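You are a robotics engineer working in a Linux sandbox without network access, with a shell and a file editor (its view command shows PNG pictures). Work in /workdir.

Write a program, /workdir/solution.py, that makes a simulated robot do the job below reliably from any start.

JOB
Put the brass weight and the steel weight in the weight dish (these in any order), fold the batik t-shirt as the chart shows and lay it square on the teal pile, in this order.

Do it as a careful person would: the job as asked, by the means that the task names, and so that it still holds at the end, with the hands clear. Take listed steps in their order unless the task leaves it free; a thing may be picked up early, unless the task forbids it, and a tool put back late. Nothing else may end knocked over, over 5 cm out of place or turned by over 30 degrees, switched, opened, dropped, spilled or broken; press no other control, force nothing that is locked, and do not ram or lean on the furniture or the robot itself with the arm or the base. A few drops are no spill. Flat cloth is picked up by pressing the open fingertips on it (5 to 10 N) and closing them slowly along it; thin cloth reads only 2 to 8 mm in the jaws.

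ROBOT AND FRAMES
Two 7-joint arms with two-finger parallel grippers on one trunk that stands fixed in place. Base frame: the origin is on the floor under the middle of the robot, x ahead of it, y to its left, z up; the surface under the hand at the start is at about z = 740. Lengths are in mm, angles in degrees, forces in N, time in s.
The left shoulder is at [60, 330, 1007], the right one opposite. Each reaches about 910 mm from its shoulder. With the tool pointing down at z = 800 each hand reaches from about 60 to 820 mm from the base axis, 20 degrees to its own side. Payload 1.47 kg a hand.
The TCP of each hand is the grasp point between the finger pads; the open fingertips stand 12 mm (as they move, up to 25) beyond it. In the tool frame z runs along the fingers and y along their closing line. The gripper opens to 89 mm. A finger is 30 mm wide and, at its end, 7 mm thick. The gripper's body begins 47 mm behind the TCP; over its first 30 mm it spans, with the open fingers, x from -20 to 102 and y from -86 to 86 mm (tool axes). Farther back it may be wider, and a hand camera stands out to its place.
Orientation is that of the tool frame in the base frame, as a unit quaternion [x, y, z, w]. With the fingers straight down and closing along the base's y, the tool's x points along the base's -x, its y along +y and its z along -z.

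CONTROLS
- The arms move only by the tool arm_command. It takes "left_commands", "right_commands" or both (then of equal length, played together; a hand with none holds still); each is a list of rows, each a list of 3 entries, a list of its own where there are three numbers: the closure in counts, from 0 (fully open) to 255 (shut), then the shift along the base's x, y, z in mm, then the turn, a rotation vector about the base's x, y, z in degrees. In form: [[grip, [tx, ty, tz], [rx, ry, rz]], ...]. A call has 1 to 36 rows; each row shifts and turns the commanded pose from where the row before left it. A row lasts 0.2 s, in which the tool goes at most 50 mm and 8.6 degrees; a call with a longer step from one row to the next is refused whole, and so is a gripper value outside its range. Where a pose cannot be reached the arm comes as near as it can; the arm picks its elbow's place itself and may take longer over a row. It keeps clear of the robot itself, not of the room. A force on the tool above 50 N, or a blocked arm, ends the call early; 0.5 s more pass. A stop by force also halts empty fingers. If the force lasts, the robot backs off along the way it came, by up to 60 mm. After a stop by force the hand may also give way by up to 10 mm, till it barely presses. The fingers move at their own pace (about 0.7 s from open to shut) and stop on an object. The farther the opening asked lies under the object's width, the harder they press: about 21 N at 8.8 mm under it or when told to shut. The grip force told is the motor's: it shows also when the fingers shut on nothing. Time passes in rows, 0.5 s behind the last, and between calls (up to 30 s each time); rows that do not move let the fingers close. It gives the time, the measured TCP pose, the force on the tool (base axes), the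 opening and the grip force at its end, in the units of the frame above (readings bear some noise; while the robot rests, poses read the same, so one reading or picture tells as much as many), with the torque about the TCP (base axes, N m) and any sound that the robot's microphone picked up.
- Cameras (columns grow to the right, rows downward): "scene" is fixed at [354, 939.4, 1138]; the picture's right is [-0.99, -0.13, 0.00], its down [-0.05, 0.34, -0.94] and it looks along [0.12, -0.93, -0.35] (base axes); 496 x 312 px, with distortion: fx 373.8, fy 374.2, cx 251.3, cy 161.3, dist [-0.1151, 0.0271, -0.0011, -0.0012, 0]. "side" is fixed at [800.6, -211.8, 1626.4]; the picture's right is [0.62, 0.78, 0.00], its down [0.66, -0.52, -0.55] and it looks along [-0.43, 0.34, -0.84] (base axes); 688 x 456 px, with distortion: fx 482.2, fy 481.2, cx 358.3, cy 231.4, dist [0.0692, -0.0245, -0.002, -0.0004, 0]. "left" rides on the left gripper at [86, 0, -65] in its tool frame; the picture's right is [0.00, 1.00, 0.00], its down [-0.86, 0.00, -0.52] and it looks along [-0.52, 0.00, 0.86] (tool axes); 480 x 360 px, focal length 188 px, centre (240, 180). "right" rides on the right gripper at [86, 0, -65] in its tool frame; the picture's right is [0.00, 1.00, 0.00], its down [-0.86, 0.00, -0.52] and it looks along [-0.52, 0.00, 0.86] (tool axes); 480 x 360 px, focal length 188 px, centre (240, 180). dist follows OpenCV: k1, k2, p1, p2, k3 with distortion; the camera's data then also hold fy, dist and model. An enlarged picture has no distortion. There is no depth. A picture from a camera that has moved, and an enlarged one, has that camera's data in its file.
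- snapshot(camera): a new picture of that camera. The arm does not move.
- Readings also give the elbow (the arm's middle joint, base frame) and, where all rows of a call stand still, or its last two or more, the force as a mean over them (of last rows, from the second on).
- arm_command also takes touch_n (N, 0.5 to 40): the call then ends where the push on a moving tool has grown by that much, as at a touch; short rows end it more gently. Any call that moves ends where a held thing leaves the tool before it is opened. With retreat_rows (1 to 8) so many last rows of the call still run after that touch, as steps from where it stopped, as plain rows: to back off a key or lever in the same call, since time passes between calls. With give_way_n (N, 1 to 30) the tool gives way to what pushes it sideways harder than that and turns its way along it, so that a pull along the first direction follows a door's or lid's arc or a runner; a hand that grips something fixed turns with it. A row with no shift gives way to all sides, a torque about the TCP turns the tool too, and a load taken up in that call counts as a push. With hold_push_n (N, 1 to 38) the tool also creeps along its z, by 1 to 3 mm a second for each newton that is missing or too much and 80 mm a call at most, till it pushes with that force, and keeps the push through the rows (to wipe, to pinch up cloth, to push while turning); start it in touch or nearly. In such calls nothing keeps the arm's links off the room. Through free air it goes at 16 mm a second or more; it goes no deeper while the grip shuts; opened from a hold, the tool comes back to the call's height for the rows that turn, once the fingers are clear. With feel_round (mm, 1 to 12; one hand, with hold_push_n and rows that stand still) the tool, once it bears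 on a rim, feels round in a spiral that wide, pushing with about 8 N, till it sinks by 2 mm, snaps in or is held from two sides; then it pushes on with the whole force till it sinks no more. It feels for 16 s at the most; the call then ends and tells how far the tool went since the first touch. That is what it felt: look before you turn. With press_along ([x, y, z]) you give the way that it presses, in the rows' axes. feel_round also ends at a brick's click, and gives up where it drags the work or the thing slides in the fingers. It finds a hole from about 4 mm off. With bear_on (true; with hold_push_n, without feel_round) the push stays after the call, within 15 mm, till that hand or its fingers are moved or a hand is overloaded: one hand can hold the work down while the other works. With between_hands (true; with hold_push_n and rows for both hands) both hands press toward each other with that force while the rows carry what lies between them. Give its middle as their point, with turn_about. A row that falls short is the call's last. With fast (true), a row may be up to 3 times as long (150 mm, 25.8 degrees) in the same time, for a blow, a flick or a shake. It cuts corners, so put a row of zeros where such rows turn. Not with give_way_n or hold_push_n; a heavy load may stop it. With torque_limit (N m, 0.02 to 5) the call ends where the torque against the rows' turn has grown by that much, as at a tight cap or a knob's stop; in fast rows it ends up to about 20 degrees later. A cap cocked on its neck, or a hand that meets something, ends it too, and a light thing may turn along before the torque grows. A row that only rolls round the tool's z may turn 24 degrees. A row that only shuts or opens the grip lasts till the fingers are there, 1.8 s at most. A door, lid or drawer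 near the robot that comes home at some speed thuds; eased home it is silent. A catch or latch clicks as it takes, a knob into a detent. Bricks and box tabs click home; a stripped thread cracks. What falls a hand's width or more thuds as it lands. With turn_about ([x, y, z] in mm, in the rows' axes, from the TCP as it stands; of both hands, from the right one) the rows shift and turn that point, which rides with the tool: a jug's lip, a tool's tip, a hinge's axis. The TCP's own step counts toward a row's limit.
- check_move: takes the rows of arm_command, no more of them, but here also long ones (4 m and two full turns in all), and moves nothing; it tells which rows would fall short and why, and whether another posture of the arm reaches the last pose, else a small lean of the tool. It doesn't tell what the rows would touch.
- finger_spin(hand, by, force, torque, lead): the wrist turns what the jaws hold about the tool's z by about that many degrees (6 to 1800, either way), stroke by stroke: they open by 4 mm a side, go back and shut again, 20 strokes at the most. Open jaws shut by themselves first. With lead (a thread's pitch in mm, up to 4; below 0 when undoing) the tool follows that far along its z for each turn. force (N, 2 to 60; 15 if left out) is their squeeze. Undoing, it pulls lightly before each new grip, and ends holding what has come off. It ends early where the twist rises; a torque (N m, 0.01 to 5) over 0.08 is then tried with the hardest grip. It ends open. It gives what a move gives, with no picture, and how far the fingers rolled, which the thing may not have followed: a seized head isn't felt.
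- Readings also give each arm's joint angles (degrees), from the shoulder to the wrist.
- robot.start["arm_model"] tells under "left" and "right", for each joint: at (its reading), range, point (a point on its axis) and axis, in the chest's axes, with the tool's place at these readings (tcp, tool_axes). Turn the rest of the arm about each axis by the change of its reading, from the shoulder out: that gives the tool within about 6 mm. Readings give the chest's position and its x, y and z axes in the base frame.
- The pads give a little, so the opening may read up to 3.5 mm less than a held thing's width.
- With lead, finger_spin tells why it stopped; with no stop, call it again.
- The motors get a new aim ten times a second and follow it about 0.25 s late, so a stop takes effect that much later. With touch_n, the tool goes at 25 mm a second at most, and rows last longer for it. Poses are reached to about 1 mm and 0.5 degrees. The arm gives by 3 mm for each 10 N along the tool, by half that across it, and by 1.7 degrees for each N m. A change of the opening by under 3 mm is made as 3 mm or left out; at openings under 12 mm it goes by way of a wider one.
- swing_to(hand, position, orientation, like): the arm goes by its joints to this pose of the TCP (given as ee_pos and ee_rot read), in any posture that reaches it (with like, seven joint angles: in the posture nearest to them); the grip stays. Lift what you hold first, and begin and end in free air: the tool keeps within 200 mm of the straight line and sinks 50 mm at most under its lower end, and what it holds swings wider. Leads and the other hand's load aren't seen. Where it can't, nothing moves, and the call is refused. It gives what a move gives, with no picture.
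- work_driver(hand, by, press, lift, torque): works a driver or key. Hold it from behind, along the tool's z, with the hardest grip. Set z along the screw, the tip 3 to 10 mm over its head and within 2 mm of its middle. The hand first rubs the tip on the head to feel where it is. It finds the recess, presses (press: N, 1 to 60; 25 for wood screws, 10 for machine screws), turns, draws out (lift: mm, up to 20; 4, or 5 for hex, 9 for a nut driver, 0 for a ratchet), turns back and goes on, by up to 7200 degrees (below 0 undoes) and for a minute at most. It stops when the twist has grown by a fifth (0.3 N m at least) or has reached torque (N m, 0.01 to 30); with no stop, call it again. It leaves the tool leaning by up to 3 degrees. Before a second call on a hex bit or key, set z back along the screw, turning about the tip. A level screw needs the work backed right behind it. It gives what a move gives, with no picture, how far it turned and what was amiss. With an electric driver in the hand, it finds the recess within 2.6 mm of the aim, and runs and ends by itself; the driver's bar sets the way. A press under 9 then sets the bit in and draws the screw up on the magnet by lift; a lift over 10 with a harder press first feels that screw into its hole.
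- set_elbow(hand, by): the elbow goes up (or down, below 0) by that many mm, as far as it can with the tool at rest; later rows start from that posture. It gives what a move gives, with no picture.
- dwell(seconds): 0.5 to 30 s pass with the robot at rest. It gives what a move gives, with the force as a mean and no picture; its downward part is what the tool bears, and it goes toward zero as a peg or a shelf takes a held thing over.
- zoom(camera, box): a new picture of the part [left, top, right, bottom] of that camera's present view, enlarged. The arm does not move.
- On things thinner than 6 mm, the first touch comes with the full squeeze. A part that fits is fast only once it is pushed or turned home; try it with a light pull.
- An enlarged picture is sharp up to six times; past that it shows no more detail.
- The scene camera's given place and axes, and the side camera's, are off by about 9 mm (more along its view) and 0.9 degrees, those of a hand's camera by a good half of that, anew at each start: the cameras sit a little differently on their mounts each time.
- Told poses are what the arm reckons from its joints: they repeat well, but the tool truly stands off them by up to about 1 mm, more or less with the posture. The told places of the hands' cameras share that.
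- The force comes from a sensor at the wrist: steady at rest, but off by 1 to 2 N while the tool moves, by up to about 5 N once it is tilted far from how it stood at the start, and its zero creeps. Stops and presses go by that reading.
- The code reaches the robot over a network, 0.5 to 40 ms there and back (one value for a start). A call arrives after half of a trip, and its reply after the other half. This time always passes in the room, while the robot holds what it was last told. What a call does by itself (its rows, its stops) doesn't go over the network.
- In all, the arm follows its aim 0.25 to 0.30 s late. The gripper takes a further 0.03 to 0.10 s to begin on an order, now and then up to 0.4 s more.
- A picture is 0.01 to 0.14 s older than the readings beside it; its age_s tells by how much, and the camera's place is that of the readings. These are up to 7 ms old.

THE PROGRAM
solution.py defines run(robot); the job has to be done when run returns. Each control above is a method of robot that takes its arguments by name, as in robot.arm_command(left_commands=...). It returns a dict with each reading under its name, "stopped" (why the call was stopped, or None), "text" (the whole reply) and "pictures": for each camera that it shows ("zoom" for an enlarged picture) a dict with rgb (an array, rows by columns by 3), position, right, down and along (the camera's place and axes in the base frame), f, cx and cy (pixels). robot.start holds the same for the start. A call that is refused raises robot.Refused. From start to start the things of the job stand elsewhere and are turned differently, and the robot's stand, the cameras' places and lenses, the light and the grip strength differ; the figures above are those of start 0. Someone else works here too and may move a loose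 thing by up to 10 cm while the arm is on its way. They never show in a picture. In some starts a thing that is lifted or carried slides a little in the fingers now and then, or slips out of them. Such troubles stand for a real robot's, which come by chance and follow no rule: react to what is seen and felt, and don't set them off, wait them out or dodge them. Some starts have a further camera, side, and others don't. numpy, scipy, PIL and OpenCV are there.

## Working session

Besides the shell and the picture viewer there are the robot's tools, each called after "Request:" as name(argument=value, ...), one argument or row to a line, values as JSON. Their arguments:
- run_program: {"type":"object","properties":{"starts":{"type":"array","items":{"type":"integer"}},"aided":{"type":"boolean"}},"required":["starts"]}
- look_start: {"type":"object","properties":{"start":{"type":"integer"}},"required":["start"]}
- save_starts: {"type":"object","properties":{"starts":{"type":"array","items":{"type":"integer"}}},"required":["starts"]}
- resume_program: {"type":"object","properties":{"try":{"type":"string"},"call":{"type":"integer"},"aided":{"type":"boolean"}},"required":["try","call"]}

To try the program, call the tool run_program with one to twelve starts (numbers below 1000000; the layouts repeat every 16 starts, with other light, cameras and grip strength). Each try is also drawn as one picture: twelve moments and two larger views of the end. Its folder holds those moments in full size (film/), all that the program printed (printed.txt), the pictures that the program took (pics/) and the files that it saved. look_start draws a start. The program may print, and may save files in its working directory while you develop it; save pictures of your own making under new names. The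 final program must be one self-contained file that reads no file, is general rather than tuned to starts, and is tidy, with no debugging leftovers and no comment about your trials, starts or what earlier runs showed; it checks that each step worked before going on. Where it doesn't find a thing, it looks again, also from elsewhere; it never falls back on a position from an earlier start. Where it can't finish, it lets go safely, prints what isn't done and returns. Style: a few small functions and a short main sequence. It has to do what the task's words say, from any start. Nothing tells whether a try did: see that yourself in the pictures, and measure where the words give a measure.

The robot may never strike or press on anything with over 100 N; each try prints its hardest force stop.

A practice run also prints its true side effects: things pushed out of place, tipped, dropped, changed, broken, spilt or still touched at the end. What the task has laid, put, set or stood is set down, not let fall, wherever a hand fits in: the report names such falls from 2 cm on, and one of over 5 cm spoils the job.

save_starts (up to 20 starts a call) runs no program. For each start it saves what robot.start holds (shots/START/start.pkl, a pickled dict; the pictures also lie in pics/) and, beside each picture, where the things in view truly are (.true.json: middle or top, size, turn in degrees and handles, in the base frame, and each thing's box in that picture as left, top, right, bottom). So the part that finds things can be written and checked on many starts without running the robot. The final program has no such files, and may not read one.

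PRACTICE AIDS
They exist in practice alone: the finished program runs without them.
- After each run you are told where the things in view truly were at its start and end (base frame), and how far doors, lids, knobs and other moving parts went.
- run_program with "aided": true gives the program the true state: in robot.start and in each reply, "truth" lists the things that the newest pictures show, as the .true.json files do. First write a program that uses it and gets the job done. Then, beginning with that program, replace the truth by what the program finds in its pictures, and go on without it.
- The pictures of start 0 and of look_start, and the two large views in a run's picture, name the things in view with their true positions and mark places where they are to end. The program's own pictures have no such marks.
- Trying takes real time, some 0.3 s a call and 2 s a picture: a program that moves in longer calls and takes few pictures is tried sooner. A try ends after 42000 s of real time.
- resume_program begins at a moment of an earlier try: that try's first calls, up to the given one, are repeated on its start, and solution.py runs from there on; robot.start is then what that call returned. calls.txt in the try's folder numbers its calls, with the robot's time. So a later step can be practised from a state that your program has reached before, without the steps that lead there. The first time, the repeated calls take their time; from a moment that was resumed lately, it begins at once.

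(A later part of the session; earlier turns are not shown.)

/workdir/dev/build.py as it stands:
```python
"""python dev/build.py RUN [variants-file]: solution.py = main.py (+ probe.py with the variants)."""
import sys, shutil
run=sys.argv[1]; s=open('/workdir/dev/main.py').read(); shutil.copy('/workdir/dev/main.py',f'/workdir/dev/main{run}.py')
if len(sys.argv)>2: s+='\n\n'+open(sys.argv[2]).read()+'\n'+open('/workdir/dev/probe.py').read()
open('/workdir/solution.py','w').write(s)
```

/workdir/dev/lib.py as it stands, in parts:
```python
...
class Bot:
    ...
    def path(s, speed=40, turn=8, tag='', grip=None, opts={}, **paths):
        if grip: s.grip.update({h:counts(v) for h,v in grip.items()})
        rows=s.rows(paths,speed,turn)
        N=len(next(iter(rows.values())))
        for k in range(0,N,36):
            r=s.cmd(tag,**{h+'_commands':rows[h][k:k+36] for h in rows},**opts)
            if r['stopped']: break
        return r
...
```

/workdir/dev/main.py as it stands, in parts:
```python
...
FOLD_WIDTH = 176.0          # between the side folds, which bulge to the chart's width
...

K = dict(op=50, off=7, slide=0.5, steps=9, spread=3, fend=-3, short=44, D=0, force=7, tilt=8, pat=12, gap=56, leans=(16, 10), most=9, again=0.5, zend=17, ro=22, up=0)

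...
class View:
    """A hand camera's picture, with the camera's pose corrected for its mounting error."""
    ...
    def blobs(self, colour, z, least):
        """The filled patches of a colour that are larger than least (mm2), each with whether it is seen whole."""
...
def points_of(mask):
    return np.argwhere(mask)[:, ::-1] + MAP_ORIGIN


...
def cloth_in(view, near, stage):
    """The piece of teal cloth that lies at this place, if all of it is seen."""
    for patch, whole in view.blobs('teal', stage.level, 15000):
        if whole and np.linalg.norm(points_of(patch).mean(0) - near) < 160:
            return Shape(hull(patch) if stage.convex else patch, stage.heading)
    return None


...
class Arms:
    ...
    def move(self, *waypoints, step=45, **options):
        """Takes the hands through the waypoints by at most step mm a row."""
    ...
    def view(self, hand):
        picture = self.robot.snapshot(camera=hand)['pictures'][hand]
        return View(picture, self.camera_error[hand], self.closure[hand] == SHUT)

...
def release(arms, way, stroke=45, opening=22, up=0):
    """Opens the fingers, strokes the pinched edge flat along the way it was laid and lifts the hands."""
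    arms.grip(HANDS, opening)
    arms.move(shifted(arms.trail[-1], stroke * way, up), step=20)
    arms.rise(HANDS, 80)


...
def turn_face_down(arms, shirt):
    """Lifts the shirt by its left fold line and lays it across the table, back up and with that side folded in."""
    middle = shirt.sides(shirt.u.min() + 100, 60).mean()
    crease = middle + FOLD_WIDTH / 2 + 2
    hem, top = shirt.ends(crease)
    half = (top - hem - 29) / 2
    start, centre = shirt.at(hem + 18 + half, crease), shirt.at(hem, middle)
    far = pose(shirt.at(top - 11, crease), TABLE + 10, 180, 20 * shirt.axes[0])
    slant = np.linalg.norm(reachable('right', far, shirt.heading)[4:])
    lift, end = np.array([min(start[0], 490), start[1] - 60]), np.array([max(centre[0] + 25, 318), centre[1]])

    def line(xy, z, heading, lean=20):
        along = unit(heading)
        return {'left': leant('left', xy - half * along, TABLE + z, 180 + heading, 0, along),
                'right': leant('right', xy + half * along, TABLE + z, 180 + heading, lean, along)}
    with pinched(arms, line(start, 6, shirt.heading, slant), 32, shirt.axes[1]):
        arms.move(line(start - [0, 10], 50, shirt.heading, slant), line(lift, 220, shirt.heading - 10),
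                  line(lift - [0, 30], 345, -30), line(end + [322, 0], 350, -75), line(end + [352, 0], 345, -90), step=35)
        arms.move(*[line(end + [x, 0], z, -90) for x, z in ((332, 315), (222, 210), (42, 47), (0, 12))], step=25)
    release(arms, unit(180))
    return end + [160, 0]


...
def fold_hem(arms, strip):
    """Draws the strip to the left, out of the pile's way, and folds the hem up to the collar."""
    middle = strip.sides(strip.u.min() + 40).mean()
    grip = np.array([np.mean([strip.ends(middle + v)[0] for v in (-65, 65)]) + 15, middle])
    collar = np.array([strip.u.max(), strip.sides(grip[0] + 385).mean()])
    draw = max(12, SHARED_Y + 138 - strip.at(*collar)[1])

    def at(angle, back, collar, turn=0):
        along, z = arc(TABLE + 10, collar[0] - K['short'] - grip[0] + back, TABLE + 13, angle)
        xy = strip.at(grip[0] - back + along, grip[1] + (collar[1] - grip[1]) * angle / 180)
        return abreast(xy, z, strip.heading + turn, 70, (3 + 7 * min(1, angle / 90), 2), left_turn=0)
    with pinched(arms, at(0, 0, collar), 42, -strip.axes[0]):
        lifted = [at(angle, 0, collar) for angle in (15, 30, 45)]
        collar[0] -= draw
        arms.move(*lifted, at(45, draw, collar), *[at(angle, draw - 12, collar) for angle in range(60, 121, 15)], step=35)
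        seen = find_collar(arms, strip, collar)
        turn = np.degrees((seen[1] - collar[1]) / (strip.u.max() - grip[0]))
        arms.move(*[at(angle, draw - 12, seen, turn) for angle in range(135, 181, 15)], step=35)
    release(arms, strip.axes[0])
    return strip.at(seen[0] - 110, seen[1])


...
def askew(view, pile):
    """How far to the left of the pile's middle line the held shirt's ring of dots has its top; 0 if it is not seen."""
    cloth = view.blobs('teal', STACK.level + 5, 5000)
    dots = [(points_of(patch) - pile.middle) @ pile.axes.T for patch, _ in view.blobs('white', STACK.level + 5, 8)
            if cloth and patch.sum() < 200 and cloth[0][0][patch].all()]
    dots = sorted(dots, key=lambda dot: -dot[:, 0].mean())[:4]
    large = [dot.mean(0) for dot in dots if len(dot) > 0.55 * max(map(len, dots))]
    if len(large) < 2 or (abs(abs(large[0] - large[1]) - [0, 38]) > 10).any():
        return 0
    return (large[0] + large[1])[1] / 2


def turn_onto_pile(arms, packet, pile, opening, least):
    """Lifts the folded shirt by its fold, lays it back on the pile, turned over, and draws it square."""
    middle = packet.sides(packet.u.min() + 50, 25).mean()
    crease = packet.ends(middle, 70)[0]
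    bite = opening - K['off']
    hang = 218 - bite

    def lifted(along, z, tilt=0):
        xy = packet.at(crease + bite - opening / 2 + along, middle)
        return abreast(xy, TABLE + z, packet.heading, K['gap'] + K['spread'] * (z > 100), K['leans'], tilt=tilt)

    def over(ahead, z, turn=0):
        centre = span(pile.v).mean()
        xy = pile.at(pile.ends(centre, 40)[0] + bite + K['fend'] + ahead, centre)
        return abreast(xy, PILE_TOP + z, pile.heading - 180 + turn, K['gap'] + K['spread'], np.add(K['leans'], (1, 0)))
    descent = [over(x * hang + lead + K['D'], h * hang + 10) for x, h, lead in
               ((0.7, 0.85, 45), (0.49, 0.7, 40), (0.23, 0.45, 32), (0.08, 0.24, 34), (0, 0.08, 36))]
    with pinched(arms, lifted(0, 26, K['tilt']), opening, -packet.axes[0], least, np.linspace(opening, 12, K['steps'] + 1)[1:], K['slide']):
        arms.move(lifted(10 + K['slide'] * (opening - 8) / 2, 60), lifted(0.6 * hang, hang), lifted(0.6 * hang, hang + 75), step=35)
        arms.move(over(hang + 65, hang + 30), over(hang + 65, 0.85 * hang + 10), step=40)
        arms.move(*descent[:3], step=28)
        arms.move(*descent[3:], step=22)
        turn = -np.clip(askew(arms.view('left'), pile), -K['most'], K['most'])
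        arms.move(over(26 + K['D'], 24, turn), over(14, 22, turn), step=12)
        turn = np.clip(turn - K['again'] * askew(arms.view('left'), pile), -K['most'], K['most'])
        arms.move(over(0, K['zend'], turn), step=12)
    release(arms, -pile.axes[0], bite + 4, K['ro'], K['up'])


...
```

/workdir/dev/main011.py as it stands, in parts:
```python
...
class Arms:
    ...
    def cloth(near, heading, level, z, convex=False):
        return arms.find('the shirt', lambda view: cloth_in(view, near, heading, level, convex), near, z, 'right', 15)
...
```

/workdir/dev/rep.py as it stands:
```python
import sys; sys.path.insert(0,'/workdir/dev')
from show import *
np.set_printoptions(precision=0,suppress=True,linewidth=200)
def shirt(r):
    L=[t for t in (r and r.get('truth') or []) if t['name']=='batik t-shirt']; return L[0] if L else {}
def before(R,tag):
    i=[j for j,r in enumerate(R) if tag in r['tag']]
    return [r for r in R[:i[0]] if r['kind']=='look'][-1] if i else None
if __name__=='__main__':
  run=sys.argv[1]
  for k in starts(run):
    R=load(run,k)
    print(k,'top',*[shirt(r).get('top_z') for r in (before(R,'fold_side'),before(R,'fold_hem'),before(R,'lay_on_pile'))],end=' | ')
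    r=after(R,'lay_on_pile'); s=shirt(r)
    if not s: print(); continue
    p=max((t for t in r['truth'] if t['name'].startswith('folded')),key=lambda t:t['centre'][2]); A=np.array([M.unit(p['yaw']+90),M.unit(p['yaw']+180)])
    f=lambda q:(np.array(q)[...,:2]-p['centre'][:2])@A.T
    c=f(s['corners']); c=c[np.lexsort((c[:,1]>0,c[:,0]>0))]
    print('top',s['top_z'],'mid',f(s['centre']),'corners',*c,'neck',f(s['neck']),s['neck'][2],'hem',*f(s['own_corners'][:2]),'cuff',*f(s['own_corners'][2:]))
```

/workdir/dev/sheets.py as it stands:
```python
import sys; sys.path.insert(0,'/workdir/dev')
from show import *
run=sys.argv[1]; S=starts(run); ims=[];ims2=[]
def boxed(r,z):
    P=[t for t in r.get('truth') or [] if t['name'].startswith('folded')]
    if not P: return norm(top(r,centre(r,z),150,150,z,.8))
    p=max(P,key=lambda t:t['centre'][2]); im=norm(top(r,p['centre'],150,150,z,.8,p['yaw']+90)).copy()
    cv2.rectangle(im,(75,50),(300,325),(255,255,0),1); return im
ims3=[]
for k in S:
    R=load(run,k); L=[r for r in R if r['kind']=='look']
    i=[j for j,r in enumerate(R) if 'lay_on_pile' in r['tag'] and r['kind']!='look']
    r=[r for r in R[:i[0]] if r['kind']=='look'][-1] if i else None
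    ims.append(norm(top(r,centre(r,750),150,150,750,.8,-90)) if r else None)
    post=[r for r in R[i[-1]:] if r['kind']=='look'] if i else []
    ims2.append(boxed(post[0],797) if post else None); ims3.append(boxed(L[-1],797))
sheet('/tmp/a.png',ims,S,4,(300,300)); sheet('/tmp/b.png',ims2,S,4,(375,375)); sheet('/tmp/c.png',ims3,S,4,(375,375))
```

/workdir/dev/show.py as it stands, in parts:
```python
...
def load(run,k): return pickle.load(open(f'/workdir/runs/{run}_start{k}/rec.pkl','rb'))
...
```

View /tmp/d.png

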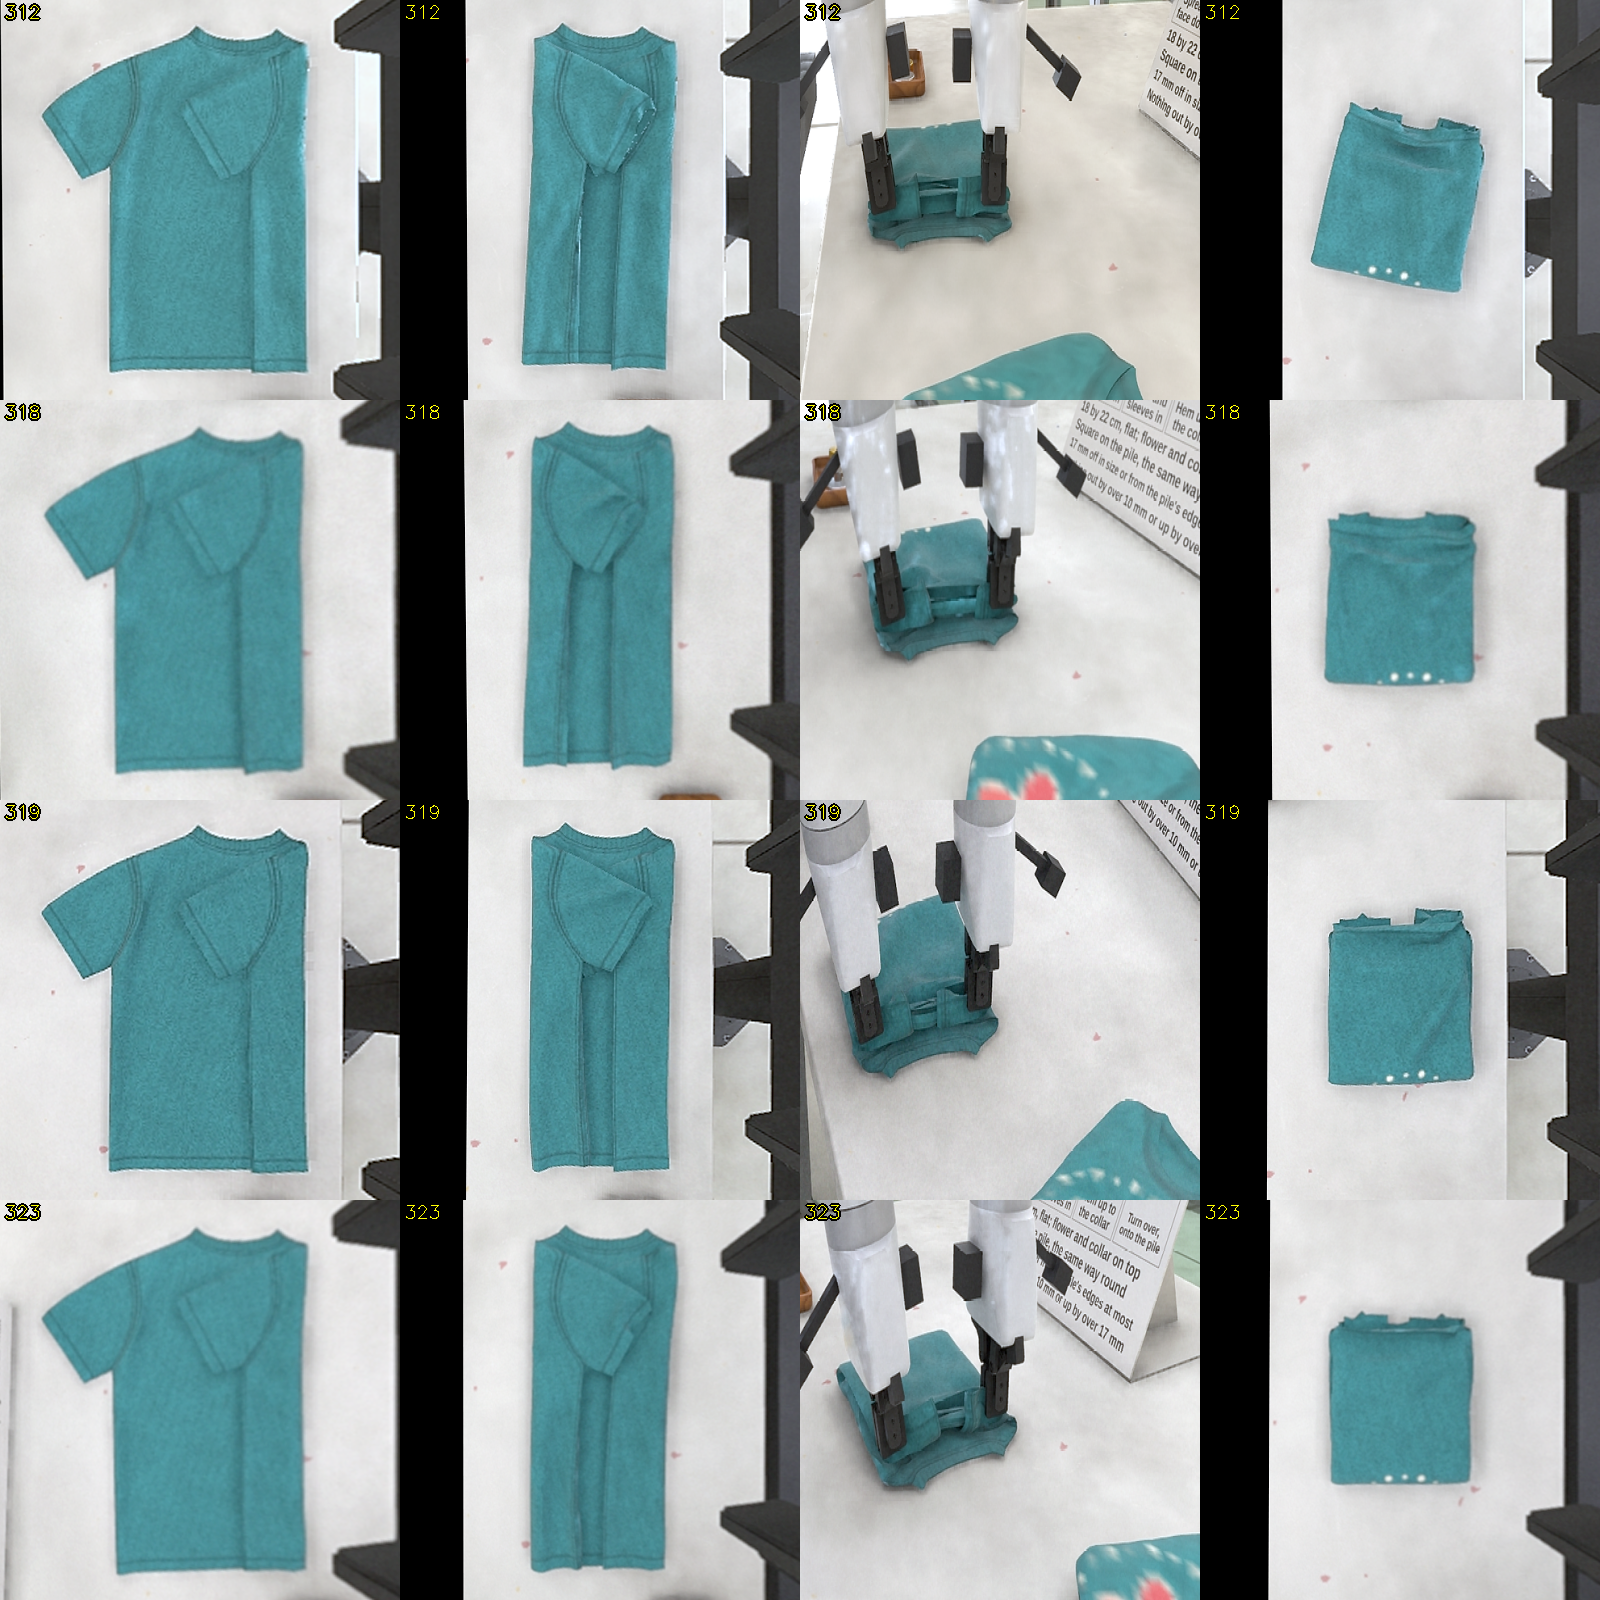

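```bash
cd /workdir; python - <<'E'
s=open('dev/main.py').read()
def rep(a,b):
    global s
    assert s.count(a)==1,(a,s.count(a)); s=s.replace(a,b)
a=s.index("        turn = -np.clip(askew"); b=s.index("    release(arms, -pile.axes[0]")
s=s[:a]+'''        turn = np.clip((-K['first'] / 2 - askew(arms.view('left'), pile)) / 3.3, -6, 6)
        arms.move(over(26 + K['D'], 24, turn), over(14, 22, turn), over(0, K['zend'], turn), step=12)
'''+s[b:]
rep("crease = middle + FOLD_WIDTH / 2 + 2","crease = middle + FOLD_WIDTH / 2 + 2 + K['first']")
rep("    release(arms, strip.axes[0])","    release(arms, strip.axes[0], up=K['hup'])")
a=s.index("K = dict("); b=s.index("\n",a)
s=s[:a]+"K = dict(op=60, off=7, slide=0.6, steps=11, spread=3, fend=-5, short=44, D=0, force=7, tilt=8, pat=12, gap=56, leans=(16, 10), zend=18, ro=30, up=8, first=0, hup=0)"+s[b:]
rep("(abs(abs(large[0] - large[1]) - [0, 38]) > 10).any()","(abs(abs(large[0] - large[1]) - [0, 40]) > 12).any()")
open('dev/main.py','w').write(s)
E
python /tmp/t.py | cut -c1-50 | tr '\n' ';'
cat > /tmp/v.py <<'E'
VARIANTS={324:dict(op=56),325:dict(op=60,first=-4),326:dict(op=65,hup=5),327:dict(op=56,first=-4,hup=5),328:dict(op=60,hup=5),329:dict(op=65,first=-4),
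330:dict(op=56,hup=5),331:dict(op=60,first=-4,hup=5),332:dict(op=65),333:dict(op=56,first=-4),334:dict(op=60),335:dict(op=65,first=-4,hup=5)}
E
python dev/build.py 023 /tmp/v.py; python dev/fake.py; grep -E "askew|FAIL|Trace|Error|Not done" /tmp/fake_start300/log.txt; tail -1 /tmp/fake_start300/log.txt
```

```text
312 | n 0 a 2.8 | n -1 a 2.6 | n -1 a 2.2 [63.  2.;313 | n 10 a 7.9 | n 5 a 6.1 | n 4 a 5.5 [55.  8. ;314 | n -2 a 1.8 | n 2 a 4.1 | n 3 a 5.1 [64.  2. ;315 | n -7 a -2.0 | n 0 a 4.5 | n 3 a 5.6 [95. -2.;316 | n -8 a -1.0 | n 1 a 3.9 | n 2 a 5.3 [75. 18.;317 | n -5 a -5.5 | n 17 a 9.8 | n 12 a 6.1 [95. -;318 | n 17 a 18.0 | n 18 a 18.7 | n 19 a 18.8 [66.;319 | n -11 a -2.5 | n -1 a 3.8 | n -0 a 4.1 [79. ;320 | n 12 a 6.9 | n -2 a -0.9 | n -5 a -2.7 [65. ;321 | n 0 a 5.5 | n 12 a 11.9 | n 15 a 12.9 [84.  ;322 | n 1 a 1.0 | n 4 a 0.0 | n 5 a 0.0 [92.  1. 2;323 | n 21 a 14.6 | n 20 a 15.0 | n 21 a 16.0 [57.;300 | n -5 a -0.3 [29. 19. 72.] [28. -1. 21.] [ 24;301 | n -6 a 2.9 [45. 24. 58.] [ 38. -18.  89.] [ ;302 | n 2 a 5.6 [18. 26. 41.] [18.  5. 14.] [ 15. ;303 | n 21 a 4.8 [44. 59. 28.] [ 28. -60.  37.] [-;304 | n -14 a 0.0 [ 30. -23.  33.] [ 22. -40.  10.;305 | n 9 a 9.6 [23. 11. 14.] [22. -9. 64.] [18. 2;306 | n 26 a 17.4 [27. -2. 72.] [25. 18. 12.] [ 19;307 | n 2 a 1.6 [49.  1. 28.] [43. 23. 85.] [ 38. ;308 | n 12 a 8.0 [12.  8. 20.] [ 10. -12.  58.] [1;309 | n -24 a -15.1 [ 46. -15.  29.] [46.  5. 76.];310 | n -16 a -2.5 [41. -3. 21.] [41. 16. 54.] [ 3;311 | n 2 a 4.2 [ 26. -15.  57.] [25.  5. 18.] [20;[1.42, -3.3] 4.351098122742733;askew 0.0
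cloth 0 [220 180] -> 22.5 [ 547.1 -401.5] [204.1 168.8]
```

```bash
cd /workdir; cat > /tmp/t2.py <<'E'
import sys,re; sys.path.insert(0,'/workdir/dev')
from rep import *
V=lambda r,s=False:M.View(r['pic'],r['err'],s)
R=load('022',322)
sp=[x for x in R if x['tag']=='slide_pile'][0]; p=max([t for t in sp['truth'] if t['name'].startswith('folded')],key=lambda t:t['centre'][2])
pile=M.cloth_in(V(sp),p['centre'][:2],M.PILE)
for r in [r for r in R if 'turn_onto_pile' in r['tag'] and r['kind']=='look']:
    v=V(r,True); cloth=v.blobs('teal',802,5000); print([c.sum() for c,_ in cloth]); dots=[(np.r_[((M.points_of(q)-pile.middle)@pile.axes.T).mean(0),q.sum(),cloth[0][0][q].all()]) for q,_ in v.blobs('white',802,8)]
    print(*sorted(dots,key=lambda d:-d[0])[:8])
E
python /tmp/t2.py
```

```text
[np.int64(22193)]
[ 131.   39. 3495.    0.] [92.  1. 28.  1.] [ 89. -19.  73.   1.] [89. 22. 56.  1.] [ 82. -39.  25.   1.] [79. 41. 18.  1.] [ 69. -55.  63.   1.] [66. 57. 56.  1.]
[np.int64(20438)]
[110.  66. 633.   0.] [60.  4. 22.  1.] [ 58. -18.  72.   1.] [54. 24. 33.  1.] [ 50. -37.  23.   1.] [45. 43. 11.  1.] [ 37. -54.  58.   1.] [32. 59. 47.  1.]
```

```bash
cd /workdir; python - <<'E'
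s=open('dev/main.py').read()
a=s.index("    dots = sorted(dots, key=lambda dot: -dot[:, 0].mean())[:4]"); b=s.index("    if len(large) < 2")
s=s[:a]+'''    farthest = sorted(dots, key=lambda dot: -dot[:, 0].mean())[:4]
    large = [dot.mean(0) for dot in sorted(farthest, key=len)[-2:]]
'''+s[b:]
open('dev/main.py','w').write(s)
E
python /tmp/t.py | sed 's/\[.*//' | tr '\n' ';'; python dev/build.py 023 /tmp/v.py; python dev/fake.py; grep -E "askew|FAIL|Trace|Error|Not done" /tmp/fake_start300/log.txt
```

```text
312 | n 0 a 2.8 | n -1 a 2.6 | n -1 a 2.2 ;313 | n 10 a 7.9 | n 5 a 6.1 | n 4 a 5.5 ;314 | n -2 a 1.8 | n 2 a 4.1 | n 3 a 5.1 ;315 | n -7 a -2.0 | n 0 a 4.5 | n 3 a 5.6 ;316 | n -8 a -1.0 | n 1 a 3.9 | n 2 a 5.3 ;317 | n -5 a -5.5 | n 17 a 9.8 | n 12 a 6.1 ;318 | n 17 a 18.0 | n 18 a 18.7 | n 19 a 18.8 ;319 | n -11 a -2.5 | n -1 a 3.8 | n -0 a 4.1 ;320 | n 12 a 6.9 | n -2 a -0.9 | n -5 a -2.7 ;321 | n 0 a 5.5 | n 12 a 11.9 | n 15 a 12.9 ;322 | n 1 a 1.0 | n 4 a 3.0 | n 5 a 3.0 ;323 | n 21 a 14.6 | n 20 a 15.0 | n 21 a 16.0 ;300 | n -5 a -0.3 ;301 | n -6 a 2.9 ;302 | n 2 a 5.6 ;303 | n 21 a 4.8 ;304 | n -14 a 0.0 ;305 | n 9 a 9.6 ;306 | n 26 a 17.4 ;307 | n 2 a 1.6 ;308 | n 12 a 8.0 ;309 | n -24 a -15.1 ;310 | n -16 a -2.5 ;311 | n 2 a 4.2 ;;askew 0.0
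```

Request:
run_program(
  starts=[324,325,326,327,328,329,330,331,332,333,334,335],
  aided=true,
)

```text
start 324: the program ran to its end; ended at 285 s after 180 calls; force stops 0; side effects: none; picture: runs/023_start324/film.png
truly, at the start (base frame, mm): brass weight middle [280.0, -10.0, 760.0], turned -90.0 degrees; weight dish top [290.0, 200.0, 745.0], turned -90.0 degrees; steel weight middle [385.0, -377.0, 758.0], turned -92.0 degrees; batik t-shirt middle [456.0, -130.0, 742.0], its own corners (two of the hem, then the upper outer ends) [[224.0, 37.0, 742.0], [225.0, -296.0, 744.0], [571.0, -382.0, 743.0], [571.0, 123.0, 743.0]], the middle of its top edge [659.0, -130.0, 742.0], 100% lying open; weight dish middle [290.0, 200.0, 751.0], turned -90.0 degrees; folded batik t-shirt middle [358.0, -590.0, 771.0], turned -113.0 degrees; folded batik t-shirt middle [367.0, -586.0, 750.0], turned -116.0 degrees
truly, at the end (base frame, mm): brass weight middle [293.0, 228.0, 763.0], turned -90.0 degrees; weight dish top [290.0, 200.0, 745.0], turned -90.0 degrees; steel weight middle [289.0, 173.0, 763.0], turned -92.0 degrees; batik t-shirt middle [342.0, -584.0, 793.0], its own corners (two of the hem, then the upper outer ends) [[467.0, -578.0, 793.0], [413.0, -675.0, 791.0], [393.0, -550.0, 791.0], [350.0, -652.0, 799.0]], the middle of its top edge [445.0, -627.0, 788.0], 28% lying open; folded batik t-shirt middle [351.0, -591.0, 771.0], turned -116.0 degrees; folded batik t-shirt middle [358.0, -589.0, 750.0], turned -116.0 degrees; weight dish middle [290.0, 200.0, 751.0], turned -90.0 degrees

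start 325: the program ran to its end; ended at 289 s after 182 calls; force stops 0; side effects: none; picture: runs/023_start325/film.png
truly, at the start (base frame, mm): brass weight middle [399.0, 202.0, 758.0], turned -124.0 degrees; weight dish top [290.0, 300.0, 745.0], turned -90.0 degrees; steel weight middle [332.0, -250.0, 758.0], turned -97.0 degrees; batik t-shirt middle [456.0, -30.0, 742.0], its own corners (two of the hem, then the upper outer ends) [[225.0, 136.0, 742.0], [225.0, -196.0, 742.0], [571.0, -282.0, 743.0], [571.0, 222.0, 743.0]], the middle of its top edge [659.0, -30.0, 742.0], 100% lying open; weight dish middle [290.0, 300.0, 751.0], turned -90.0 degrees; folded batik t-shirt middle [414.0, -432.0, 771.0], turned -68.0 degrees; folded batik t-shirt middle [422.0, -424.0, 750.0], turned -70.0 degrees; folding chart middle [825.0, -131.0, 873.0], turned -102.0 degrees
truly, at the end (base frame, mm): brass weight middle [291.0, 327.0, 763.0], turned -123.0 degrees; weight dish top [290.0, 300.0, 745.0], turned -90.0 degrees; steel weight middle [292.0, 271.0, 763.0], turned -99.0 degrees; batik t-shirt middle [400.0, -443.0, 793.0], its own corners (two of the hem, then the upper outer ends) [[491.0, -389.0, 790.0], [517.0, -451.0, 789.0], [398.0, -382.0, 791.0], [451.0, -493.0, 804.0]], the middle of its top edge [509.0, -407.0, 786.0], 27% lying open; weight dish middle [290.0, 300.0, 751.0], turned -90.0 degrees; folded batik t-shirt middle [412.0, -436.0, 771.0], turned -70.0 degrees; folded batik t-shirt middle [421.0, -431.0, 750.0], turned -70.0 degrees

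start 326: the program ran to its end; ended at 300 s after 180 calls; force stops 0; side effects: none; picture: runs/023_start326/film.png
truly, at the start (base frame, mm): brass weight middle [469.0, 188.0, 758.0], turned -91.0 degrees; weight dish top [440.0, 300.0, 745.0], turned -90.0 degrees; steel weight middle [449.0, -236.0, 758.0], turned -62.0 degrees; batik t-shirt middle [606.0, -30.0, 742.0], its own corners (two of the hem, then the upper outer ends) [[375.0, 137.0, 742.0], [375.0, -196.0, 742.0], [721.0, -282.0, 743.0], [721.0, 223.0, 743.0]], the middle of its top edge [809.0, -30.0, 742.0], 100% lying open; weight dish middle [440.0, 300.0, 751.0], turned -90.0 degrees; folded batik t-shirt middle [537.0, -445.0, 771.0], turned -73.0 degrees; folded batik t-shirt middle [546.0, -434.0, 750.0], turned -75.0 degrees
truly, at the end (base frame, mm): brass weight middle [441.0, 327.0, 763.0], turned -91.0 degrees; weight dish top [440.0, 300.0, 745.0], turned -90.0 degrees; steel weight middle [441.0, 273.0, 763.0], turned -64.0 degrees; batik t-shirt middle [521.0, -451.0, 794.0], its own corners (two of the hem, then the upper outer ends) [[611.0, -388.0, 793.0], [634.0, -475.0, 787.0], [534.0, -395.0, 795.0], [568.0, -499.0, 800.0]], the middle of its top edge [631.0, -418.0, 784.0], 27% lying open; folded batik t-shirt middle [534.0, -450.0, 771.0], turned -75.0 degrees; folded batik t-shirt middle [543.0, -442.0, 750.0], turned -75.0 degrees; weight dish middle [440.0, 300.0, 751.0], turned -90.0 degrees

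start 327: the program ran to its end; ended at 308 s after 190 calls; force stops 0; side effects: none; picture: runs/023_start327/film.png
truly, at the start (base frame, mm): brass weight middle [331.0, 89.0, 760.0], turned -105.0 degrees; weight dish top [340.0, 300.0, 745.0], turned -90.0 degrees; steel weight middle [354.0, -227.0, 758.0], turned -82.0 degrees; batik t-shirt middle [506.0, -30.0, 742.0], its own corners (two of the hem, then the upper outer ends) [[274.0, 136.0, 742.0], [275.0, -196.0, 742.0], [621.0, -282.0, 743.0], [621.0, 222.0, 743.0]], the middle of its top edge [709.0, -30.0, 742.0], 100% lying open; weight dish middle [340.0, 300.0, 751.0], turned -90.0 degrees; folded batik t-shirt middle [468.0, -450.0, 771.0], turned -65.0 degrees; folded batik t-shirt middle [475.0, -444.0, 750.0], turned -67.0 degrees
truly, at the end (base frame, mm): brass weight middle [342.0, 328.0, 763.0], turned -105.0 degrees; weight dish top [340.0, 300.0, 745.0], turned -90.0 degrees; steel weight middle [341.0, 271.0, 763.0], turned -82.0 degrees; batik t-shirt middle [456.0, -462.0, 793.0], its own corners (two of the hem, then the upper outer ends) [[547.0, -376.0, 790.0], [580.0, -475.0, 791.0], [459.0, -406.0, 791.0], [513.0, -506.0, 797.0]], the middle of its top edge [552.0, -413.0, 788.0], 27% lying open; weight dish middle [340.0, 300.0, 751.0], turned -90.0 degrees; folded batik t-shirt middle [473.0, -452.0, 771.0], turned -66.0 degrees; folded batik t-shirt middle [482.0, -449.0, 750.0], turned -67.0 degrees

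start 328: the program ran to its end; ended at 298 s after 180 calls; force stops 0; side effects: none; picture: runs/023_start328/film.png
truly, at the start (base frame, mm): brass weight middle [391.0, 174.0, 758.0], turned -78.0 degrees; weight dish top [340.0, 300.0, 745.0], turned -90.0 degrees; steel weight middle [328.0, -143.0, 760.0], turned -83.0 degrees; batik t-shirt middle [506.0, -30.0, 742.0], its own corners (two of the hem, then the upper outer ends) [[275.0, 137.0, 742.0], [275.0, -196.0, 743.0], [621.0, -282.0, 743.0], [621.0, 223.0, 743.0]], the middle of its top edge [709.0, -30.0, 742.0], 100% lying open; weight dish middle [340.0, 300.0, 751.0], turned -90.0 degrees
truly, at the end (base frame, mm): brass weight middle [342.0, 328.0, 763.0], turned -78.0 degrees; weight dish top [340.0, 300.0, 745.0], turned -90.0 degrees; steel weight middle [344.0, 271.0, 763.0], turned -82.0 degrees; batik t-shirt middle [417.0, -454.0, 793.0], its own corners (two of the hem, then the upper outer ends) [[531.0, -407.0, 789.0], [540.0, -507.0, 790.0], [421.0, -396.0, 791.0], [453.0, -509.0, 796.0]], the middle of its top edge [523.0, -429.0, 791.0], 27% lying open; folded batik t-shirt middle [433.0, -453.0, 771.0], turned -83.0 degrees; weight dish middle [340.0, 300.0, 751.0], turned -90.0 degrees; folded batik t-shirt middle [444.0, -445.0, 750.0], turned -83.0 degrees

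start 329: the program ran to its end; ended at 293 s after 180 calls; force stops 0; side effects: none; picture: runs/023_start329/film.png
truly, at the start (base frame, mm): brass weight middle [441.0, 124.0, 758.0], turned -69.0 degrees; weight dish top [340.0, 250.0, 745.0], turned -90.0 degrees; steel weight middle [372.0, -291.0, 758.0], turned -81.0 degrees; batik t-shirt middle [506.0, -80.0, 742.0], its own corners (two of the hem, then the upper outer ends) [[275.0, 86.0, 742.0], [275.0, -246.0, 742.0], [621.0, -332.0, 743.0], [621.0, 172.0, 743.0]], the middle of its top edge [709.0, -80.0, 742.0], 100% lying open; weight dish middle [340.0, 250.0, 751.0], turned -90.0 degrees; folded batik t-shirt middle [479.0, -557.0, 771.0], turned -82.0 degrees; folded batik t-shirt middle [491.0, -547.0, 750.0], turned -85.0 degrees; folding chart middle [843.0, -26.0, 873.0], turned -86.0 degrees
truly, at the end (base frame, mm): brass weight middle [340.0, 277.0, 763.0], turned -69.0 degrees; weight dish top [340.0, 250.0, 745.0], turned -90.0 degrees; steel weight middle [343.0, 222.0, 763.0], turned -81.0 degrees; batik t-shirt middle [466.0, -563.0, 793.0], its own corners (two of the hem, then the upper outer ends) [[575.0, -504.0, 792.0], [580.0, -597.0, 788.0], [485.0, -504.0, 792.0], [504.0, -627.0, 798.0]], the middle of its top edge [578.0, -553.0, 791.0], 27% lying open; folded batik t-shirt middle [477.0, -560.0, 771.0], turned -85.0 degrees; folded batik t-shirt middle [488.0, -553.0, 750.0], turned -85.0 degrees; weight dish middle [340.0, 250.0, 751.0], turned -90.0 degrees

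start 330: the program ran to its end; ended at 296 s after 180 calls; force stops 0; side effects: none; picture: runs/023_start330/film.png
truly, at the start (base frame, mm): brass weight middle [488.0, 170.0, 758.0], turned -114.0 degrees; weight dish top [390.0, 300.0, 745.0], turned -90.0 degrees; steel weight middle [380.0, -150.0, 760.0], turned -90.0 degrees; batik t-shirt middle [556.0, -30.0, 742.0], its own corners (two of the hem, then the upper outer ends) [[325.0, 137.0, 742.0], [325.0, -196.0, 743.0], [671.0, -282.0, 743.0], [671.0, 223.0, 743.0]], the middle of its top edge [759.0, -30.0, 742.0], 100% lying open; folded batik t-shirt middle [473.0, -402.0, 771.0], turned -78.0 degrees; folded batik t-shirt middle [483.0, -389.0, 750.0], turned -80.0 degrees; weight dish middle [390.0, 300.0, 751.0], turned -90.0 degrees; folding chart middle [955.0, -140.0, 873.0], turned -88.0 degrees
truly, at the end (base frame, mm): brass weight middle [391.0, 328.0, 763.0], turned -114.0 degrees; weight dish top [390.0, 300.0, 745.0], turned -90.0 degrees; steel weight middle [392.0, 273.0, 763.0], turned -90.0 degrees; batik t-shirt middle [460.0, -407.0, 794.0], its own corners (two of the hem, then the upper outer ends) [[552.0, -367.0, 793.0], [569.0, -432.0, 790.0], [469.0, -346.0, 794.0], [518.0, -446.0, 800.0]], the middle of its top edge [575.0, -385.0, 783.0], 27% lying open; folded batik t-shirt middle [474.0, -406.0, 771.0], turned -80.0 degrees; weight dish middle [390.0, 300.0, 751.0], turned -90.0 degrees; folded batik t-shirt middle [485.0, -396.0, 750.0], turned -81.0 degrees

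start 331: the program ran to its end; ended at 289 s after 180 calls; force stops 0; side effects: none; picture: runs/023_start331/film.png
truly, at the start (base frame, mm): brass weight middle [330.0, 40.0, 760.0], turned -90.0 degrees; weight dish top [340.0, 250.0, 745.0], turned -90.0 degrees; steel weight middle [405.0, -305.0, 758.0], turned -93.0 degrees; batik t-shirt middle [506.0, -80.0, 742.0], its own corners (two of the hem, then the upper outer ends) [[274.0, 87.0, 742.0], [275.0, -246.0, 742.0], [621.0, -332.0, 743.0], [621.0, 173.0, 743.0]], the middle of its top edge [709.0, -80.0, 742.0], 100% lying open; weight dish middle [340.0, 250.0, 751.0], turned -90.0 degrees; folded batik t-shirt middle [487.0, -479.0, 771.0], turned -103.0 degrees; folded batik t-shirt middle [496.0, -480.0, 750.0], turned -106.0 degrees
truly, at the end (base frame, mm): brass weight middle [341.0, 279.0, 763.0], turned -90.0 degrees; weight dish top [340.0, 250.0, 745.0], turned -90.0 degrees; steel weight middle [339.0, 223.0, 763.0], turned -94.0 degrees; batik t-shirt middle [469.0, -481.0, 793.0], its own corners (two of the hem, then the upper outer ends) [[585.0, -473.0, 790.0], [556.0, -555.0, 789.0], [502.0, -440.0, 793.0], [490.0, -551.0, 795.0]], the middle of its top edge [578.0, -514.0, 786.0], 28% lying open; folded batik t-shirt middle [488.0, -483.0, 771.0], turned -105.0 degrees; folded batik t-shirt middle [496.0, -486.0, 750.0], turned -106.0 degrees; weight dish middle [340.0, 250.0, 751.0], turned -90.0 degrees

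start 332: the program ran to its end; ended at 306 s after 182 calls; force stops 0; side effects: none; picture: runs/023_start332/film.png
truly, at the start (base frame, mm): brass weight middle [387.0, 69.0, 758.0], turned -106.0 degrees; weight dish top [390.0, 200.0, 745.0], turned -90.0 degrees; steel weight middle [384.0, -251.0, 760.0], turned -85.0 degrees; batik t-shirt middle [556.0, -130.0, 742.0], its own corners (two of the hem, then the upper outer ends) [[325.0, 37.0, 742.0], [325.0, -296.0, 743.0], [671.0, -382.0, 743.0], [671.0, 123.0, 743.0]], the middle of its top edge [759.0, -130.0, 742.0], 100% lying open; weight dish middle [390.0, 200.0, 751.0], turned -90.0 degrees
truly, at the end (base frame, mm): brass weight middle [391.0, 227.0, 763.0], turned -107.0 degrees; weight dish top [390.0, 200.0, 745.0], turned -90.0 degrees; steel weight middle [391.0, 171.0, 763.0], turned -84.0 degrees; batik t-shirt middle [468.0, -581.0, 793.0], its own corners (two of the hem, then the upper outer ends) [[545.0, -490.0, 792.0], [589.0, -589.0, 786.0], [461.0, -519.0, 791.0], [519.0, -620.0, 796.0]], the middle of its top edge [572.0, -525.0, 783.0], 28% lying open; folded batik t-shirt middle [472.0, -577.0, 771.0], turned -64.0 degrees; folded batik t-shirt middle [478.0, -574.0, 750.0], turned -64.0 degrees; weight dish middle [390.0, 200.0, 751.0], turned -90.0 degrees

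start 333: the program ran to its end; ended at 301 s after 182 calls; force stops 0; side effects: none; picture: runs/023_start333/film.png
truly, at the start (base frame, mm): brass weight middle [446.0, 135.0, 758.0], turned -84.0 degrees; weight dish top [390.0, 250.0, 745.0], turned -90.0 degrees; steel weight middle [381.0, -200.0, 760.0], turned -81.0 degrees; batik t-shirt middle [556.0, -80.0, 742.0], its own corners (two of the hem, then the upper outer ends) [[325.0, 87.0, 742.0], [325.0, -246.0, 743.0], [671.0, -332.0, 743.0], [671.0, 173.0, 743.0]], the middle of its top edge [759.0, -80.0, 742.0], 100% lying open; weight dish middle [390.0, 250.0, 751.0], turned -90.0 degrees
truly, at the end (base frame, mm): brass weight middle [390.0, 279.0, 763.0], turned -84.0 degrees; weight dish top [390.0, 250.0, 745.0], turned -90.0 degrees; steel weight middle [389.0, 224.0, 763.0], turned -81.0 degrees; batik t-shirt middle [548.0, -549.0, 793.0], its own corners (two of the hem, then the upper outer ends) [[631.0, -471.0, 791.0], [672.0, -556.0, 788.0], [549.0, -497.0, 796.0], [608.0, -590.0, 797.0]], the middle of its top edge [647.0, -498.0, 789.0], 27% lying open; weight dish middle [390.0, 250.0, 751.0], turned -90.0 degrees; folded batik t-shirt middle [562.0, -538.0, 771.0], turned -64.0 degrees; folded batik t-shirt middle [569.0, -536.0, 750.0], turned -64.0 degrees

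start 334: the program ran to its end; ended at 293 s after 180 calls; force stops 0; side effects: none; picture: runs/023_start334/film.png
truly, at the start (base frame, mm): brass weight middle [381.0, 196.0, 758.0], turned -74.0 degrees; weight dish top [290.0, 300.0, 745.0], turned -90.0 degrees; steel weight middle [280.0, -150.0, 760.0], turned -90.0 degrees; batik t-shirt middle [456.0, -30.0, 742.0], its own corners (two of the hem, then the upper outer ends) [[225.0, 136.0, 742.0], [225.0, -196.0, 743.0], [571.0, -282.0, 743.0], [571.0, 222.0, 743.0]], the middle of its top edge [659.0, -30.0, 742.0], 100% lying open; weight dish middle [290.0, 300.0, 751.0], turned -90.0 degrees; folded batik t-shirt middle [441.0, -425.0, 771.0], turned -109.0 degrees; folded batik t-shirt middle [451.0, -423.0, 750.0], turned -112.0 degrees; folding chart middle [835.0, 47.0, 873.0], turned -78.0 degrees
truly, at the end (base frame, mm): brass weight middle [291.0, 329.0, 763.0], turned -73.0 degrees; weight dish top [290.0, 300.0, 745.0], turned -90.0 degrees; steel weight middle [290.0, 272.0, 763.0], turned -90.0 degrees; batik t-shirt middle [425.0, -423.0, 794.0], its own corners (two of the hem, then the upper outer ends) [[538.0, -438.0, 793.0], [512.0, -501.0, 787.0], [469.0, -384.0, 791.0], [437.0, -490.0, 797.0]], the middle of its top edge [531.0, -460.0, 793.0], 27% lying open; folded batik t-shirt middle [437.0, -428.0, 771.0], turned -111.0 degrees; folded batik t-shirt middle [444.0, -428.0, 750.0], turned -112.0 degrees; weight dish middle [290.0, 300.0, 751.0], turned -90.0 degrees

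start 335: the program ran to its end; ended at 291 s after 180 calls; force stops 0; side effects: none; picture: runs/023_start335/film.png
truly, at the start (base frame, mm): brass weight middle [483.0, 265.0, 758.0], turned -111.0 degrees; weight dish top [390.0, 350.0, 745.0], turned -90.0 degrees; steel weight middle [428.0, -196.0, 758.0], turned -64.0 degrees; batik t-shirt middle [556.0, 20.0, 742.0], its own corners (two of the hem, then the upper outer ends) [[325.0, 187.0, 742.0], [325.0, -146.0, 742.0], [671.0, -232.0, 743.0], [671.0, 273.0, 743.0]], the middle of its top edge [759.0, 20.0, 742.0], 100% lying open; weight dish middle [390.0, 350.0, 751.0], turned -90.0 degrees; folded batik t-shirt middle [550.0, -401.0, 771.0], turned -68.0 degrees; folded batik t-shirt middle [558.0, -393.0, 750.0], turned -70.0 degrees
truly, at the end (base frame, mm): brass weight middle [391.0, 377.0, 763.0], turned -111.0 degrees; weight dish top [390.0, 350.0, 745.0], turned -90.0 degrees; steel weight middle [391.0, 322.0, 763.0], turned -64.0 degrees; batik t-shirt middle [535.0, -415.0, 794.0], its own corners (two of the hem, then the upper outer ends) [[638.0, -362.0, 790.0], [636.0, -410.0, 789.0], [539.0, -356.0, 791.0], [580.0, -471.0, 798.0]], the middle of its top edge [640.0, -364.0, 793.0], 25% lying open; weight dish middle [390.0, 350.0, 751.0], turned -90.0 degrees; folded batik t-shirt middle [547.0, -408.0, 771.0], turned -70.0 degrees; folded batik t-shirt middle [555.0, -403.0, 750.0], turned -70.0 degrees
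```

```bash
cd /workdir; python dev/lay.py 023; for k in $(seq 324 335); do echo -n "$k "; grep -h -E "^askew|^overhang|FAILED|Not done|SHORT" runs/023_start$k/log.txt | cut -c1-80 | tr '\n' ';'; echo; done; python dev/sheets.py 023
```

```text
324 pinch 8.4/9.1 w 185 hem,cuff [ 32. -24.  57. -61.] air [ 69. -27.] L [69. 76. 79. 63. 62.] R [-36. -28. -27. -49. -49.]
      neck u [165. 128. 126.  99. 100.] v [18. 25. 28.  9.  9.] outline [-112.  -95.] [114. 102.] [226. 196.] top 812.0
325 pinch 8.9/10.6 w 183 hem,cuff [  7. -34.  57. -69.] air [ 23. -36.] L [18. 20. 21. 18. 18.] R [-47. -43. -45. -48. -49.]
      neck u [168. 133. 127. 100. 100.] v [-1.  1. -2. -4. -5.] outline [-113.  -93.] [110.  94.] [224. 187.] top 812.0
326 pinch 12.0/11.2 w 186 hem,cuff [ 32. -37.  55. -58.] air [ 38. -33.] L [35. 51. 54. 40. 40.] R [-37. -32. -32. -49. -50.]
      neck u [172. 135. 128. 101. 101.] v [ 9. 17. 22.  5.  5.] outline [-113.  -90.] [113.  99.] [226. 189.] top 815.0
327 pinch 9.2/11.2 w 184 hem,cuff [ 12. -41.  51. -65.] air [ 40. -41.] L [35. 44. 50. 41. 40.] R [-56. -50. -51. -63. -63.]
      neck u [164. 124. 114.  89.  89.] v [ 6. 13. 15.  5.  5.] outline [-117. -102.] [101.  97.] [218. 199.] top 812.0
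328 pinch 10.4/9.1 w 189 hem,cuff [ 31. -44.  56. -61.] air [ 44. -42.] L [36. 45. 48. 33. 33.] R [-46. -46. -49. -67. -67.]
      neck u [180. 134. 124.  94.  93.] v [21. 24. 27. 12. 13.] outline [-113.  -98.] [105. 100.] [218. 198.] top 814.0
329 pinch 9.2/11.2 w 187 hem,cuff [ 34. -33.  53. -73.] air [ 40. -38.] L [34. 47. 50. 47. 48.] R [-41. -36. -39. -45. -45.]
      neck u [177. 136. 130. 101. 101.] v [-5.  3.  1. -3. -2.] outline [-114.  -92.] [114.  97.] [228. 189.] top 812.0
330 pinch 11.8/9.1 w 178 hem,cuff [ 21. -37.  55. -60.] air [ 34. -30.] L [17. 26. 28. 23. 24.] R [-33. -30. -31. -43. -43.]
      neck u [186. 135. 128. 106. 103.] v [ 4.  7.  7. -2.  3.] outline [-115.  -89.] [116.  93.] [230. 182.] top 815.0
331 pinch 8.9/12.4 w 183 hem,cuff [ 22. -34.  51. -67.] air [ 30. -32.] L [17. 36. 40. 34. 34.] R [-41. -39. -40. -50. -51.]
      neck u [180. 127. 120.  96.  95.] v [-6.  4.  4. -5. -7.] outline [-121.  -95.] [106.  96.] [227. 191.] top 814.0
332 pinch 8.8/9.5 w 188 hem,cuff [ 29. -30.  57. -64.] air [ 52. -39.] L [41. 54. 59. 47. 47.] R [-49. -47. -47. -61. -61.]
      neck u [182. 142. 138. 113. 113.] v [ 8. 13. 17.  4.  4.] outline [-103. -100.] [123.  97.] [227. 197.] top 813.0
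333 pinch 8.7/9.9 w 185 hem,cuff [ 16. -34.  48. -66.] air [ 30. -44.] L [13. 27. 29. 28. 29.] R [-56. -57. -60. -66. -65.]
      neck u [182. 132. 122.  94.  94.] v [-9.  1.  1. -3. -2.] outline [-118. -100.] [103.  91.] [221. 190.] top 812.0
334 pinch 8.8/8.8 w 177 hem,cuff [ 37. -21.  56. -58.] air [ 36. -20.] L [23. 28. 30. 26. 26.] R [-27. -32. -33. -42. -42.]
      neck u [187. 137. 130.  99.  99.] v [7. 8. 9. 4. 3.] outline [-113.  -89.] [111.  93.] [225. 182.] top 811.0
335 pinch 9.4/10.4 w 173 hem,cuff [ 36. -24.  57. -69.] air [ 32. -18.] L [11. 20. 20. 13. 13.] R [-18. -18. -21. -32. -32.]
      neck u [180. 134. 128. 101. 102.] v [12. 21. 20.  9.  9.] outline [-112.  -88.] [113.  86.] [225. 173.] top 814.0
324 askew 18.8;overhang [ 3.8 10.5];overhang [ 3.8 10.5];
325 askew 1.7;overhang [3.5 4. ];overhang [3.5 4. ];
326 askew 14.3;overhang [3.4 6.3];overhang [3.4 6.3];
327 askew 8.8;overhang [ 8.5 13. ];overhang [ 9.3 11. ];
328 askew 19.6;overhang [4.  9.7];overhang [4.  9.7];
329 askew 2.6;overhang [4.4 4.6];overhang [4.4 4.6];
330 askew 8.2;overhang [6.  3.1];overhang [6.  3.1];
331 askew 5.4;overhang [11.9  6.9];overhang [11.9  6.9];
332 askew 9.4;overhang [ 9.2 11.4];overhang [ 9.2 11.4];
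333 askew 3.7;overhang [7.8 9.8];overhang [7.8 9.8];
334 askew 7.2;overhang [4.1 1.9];overhang [4.1 1.9];
335 askew 15.9;overhang [ 3.7 -3.2];overhang [ 3.7 -3.2];
```

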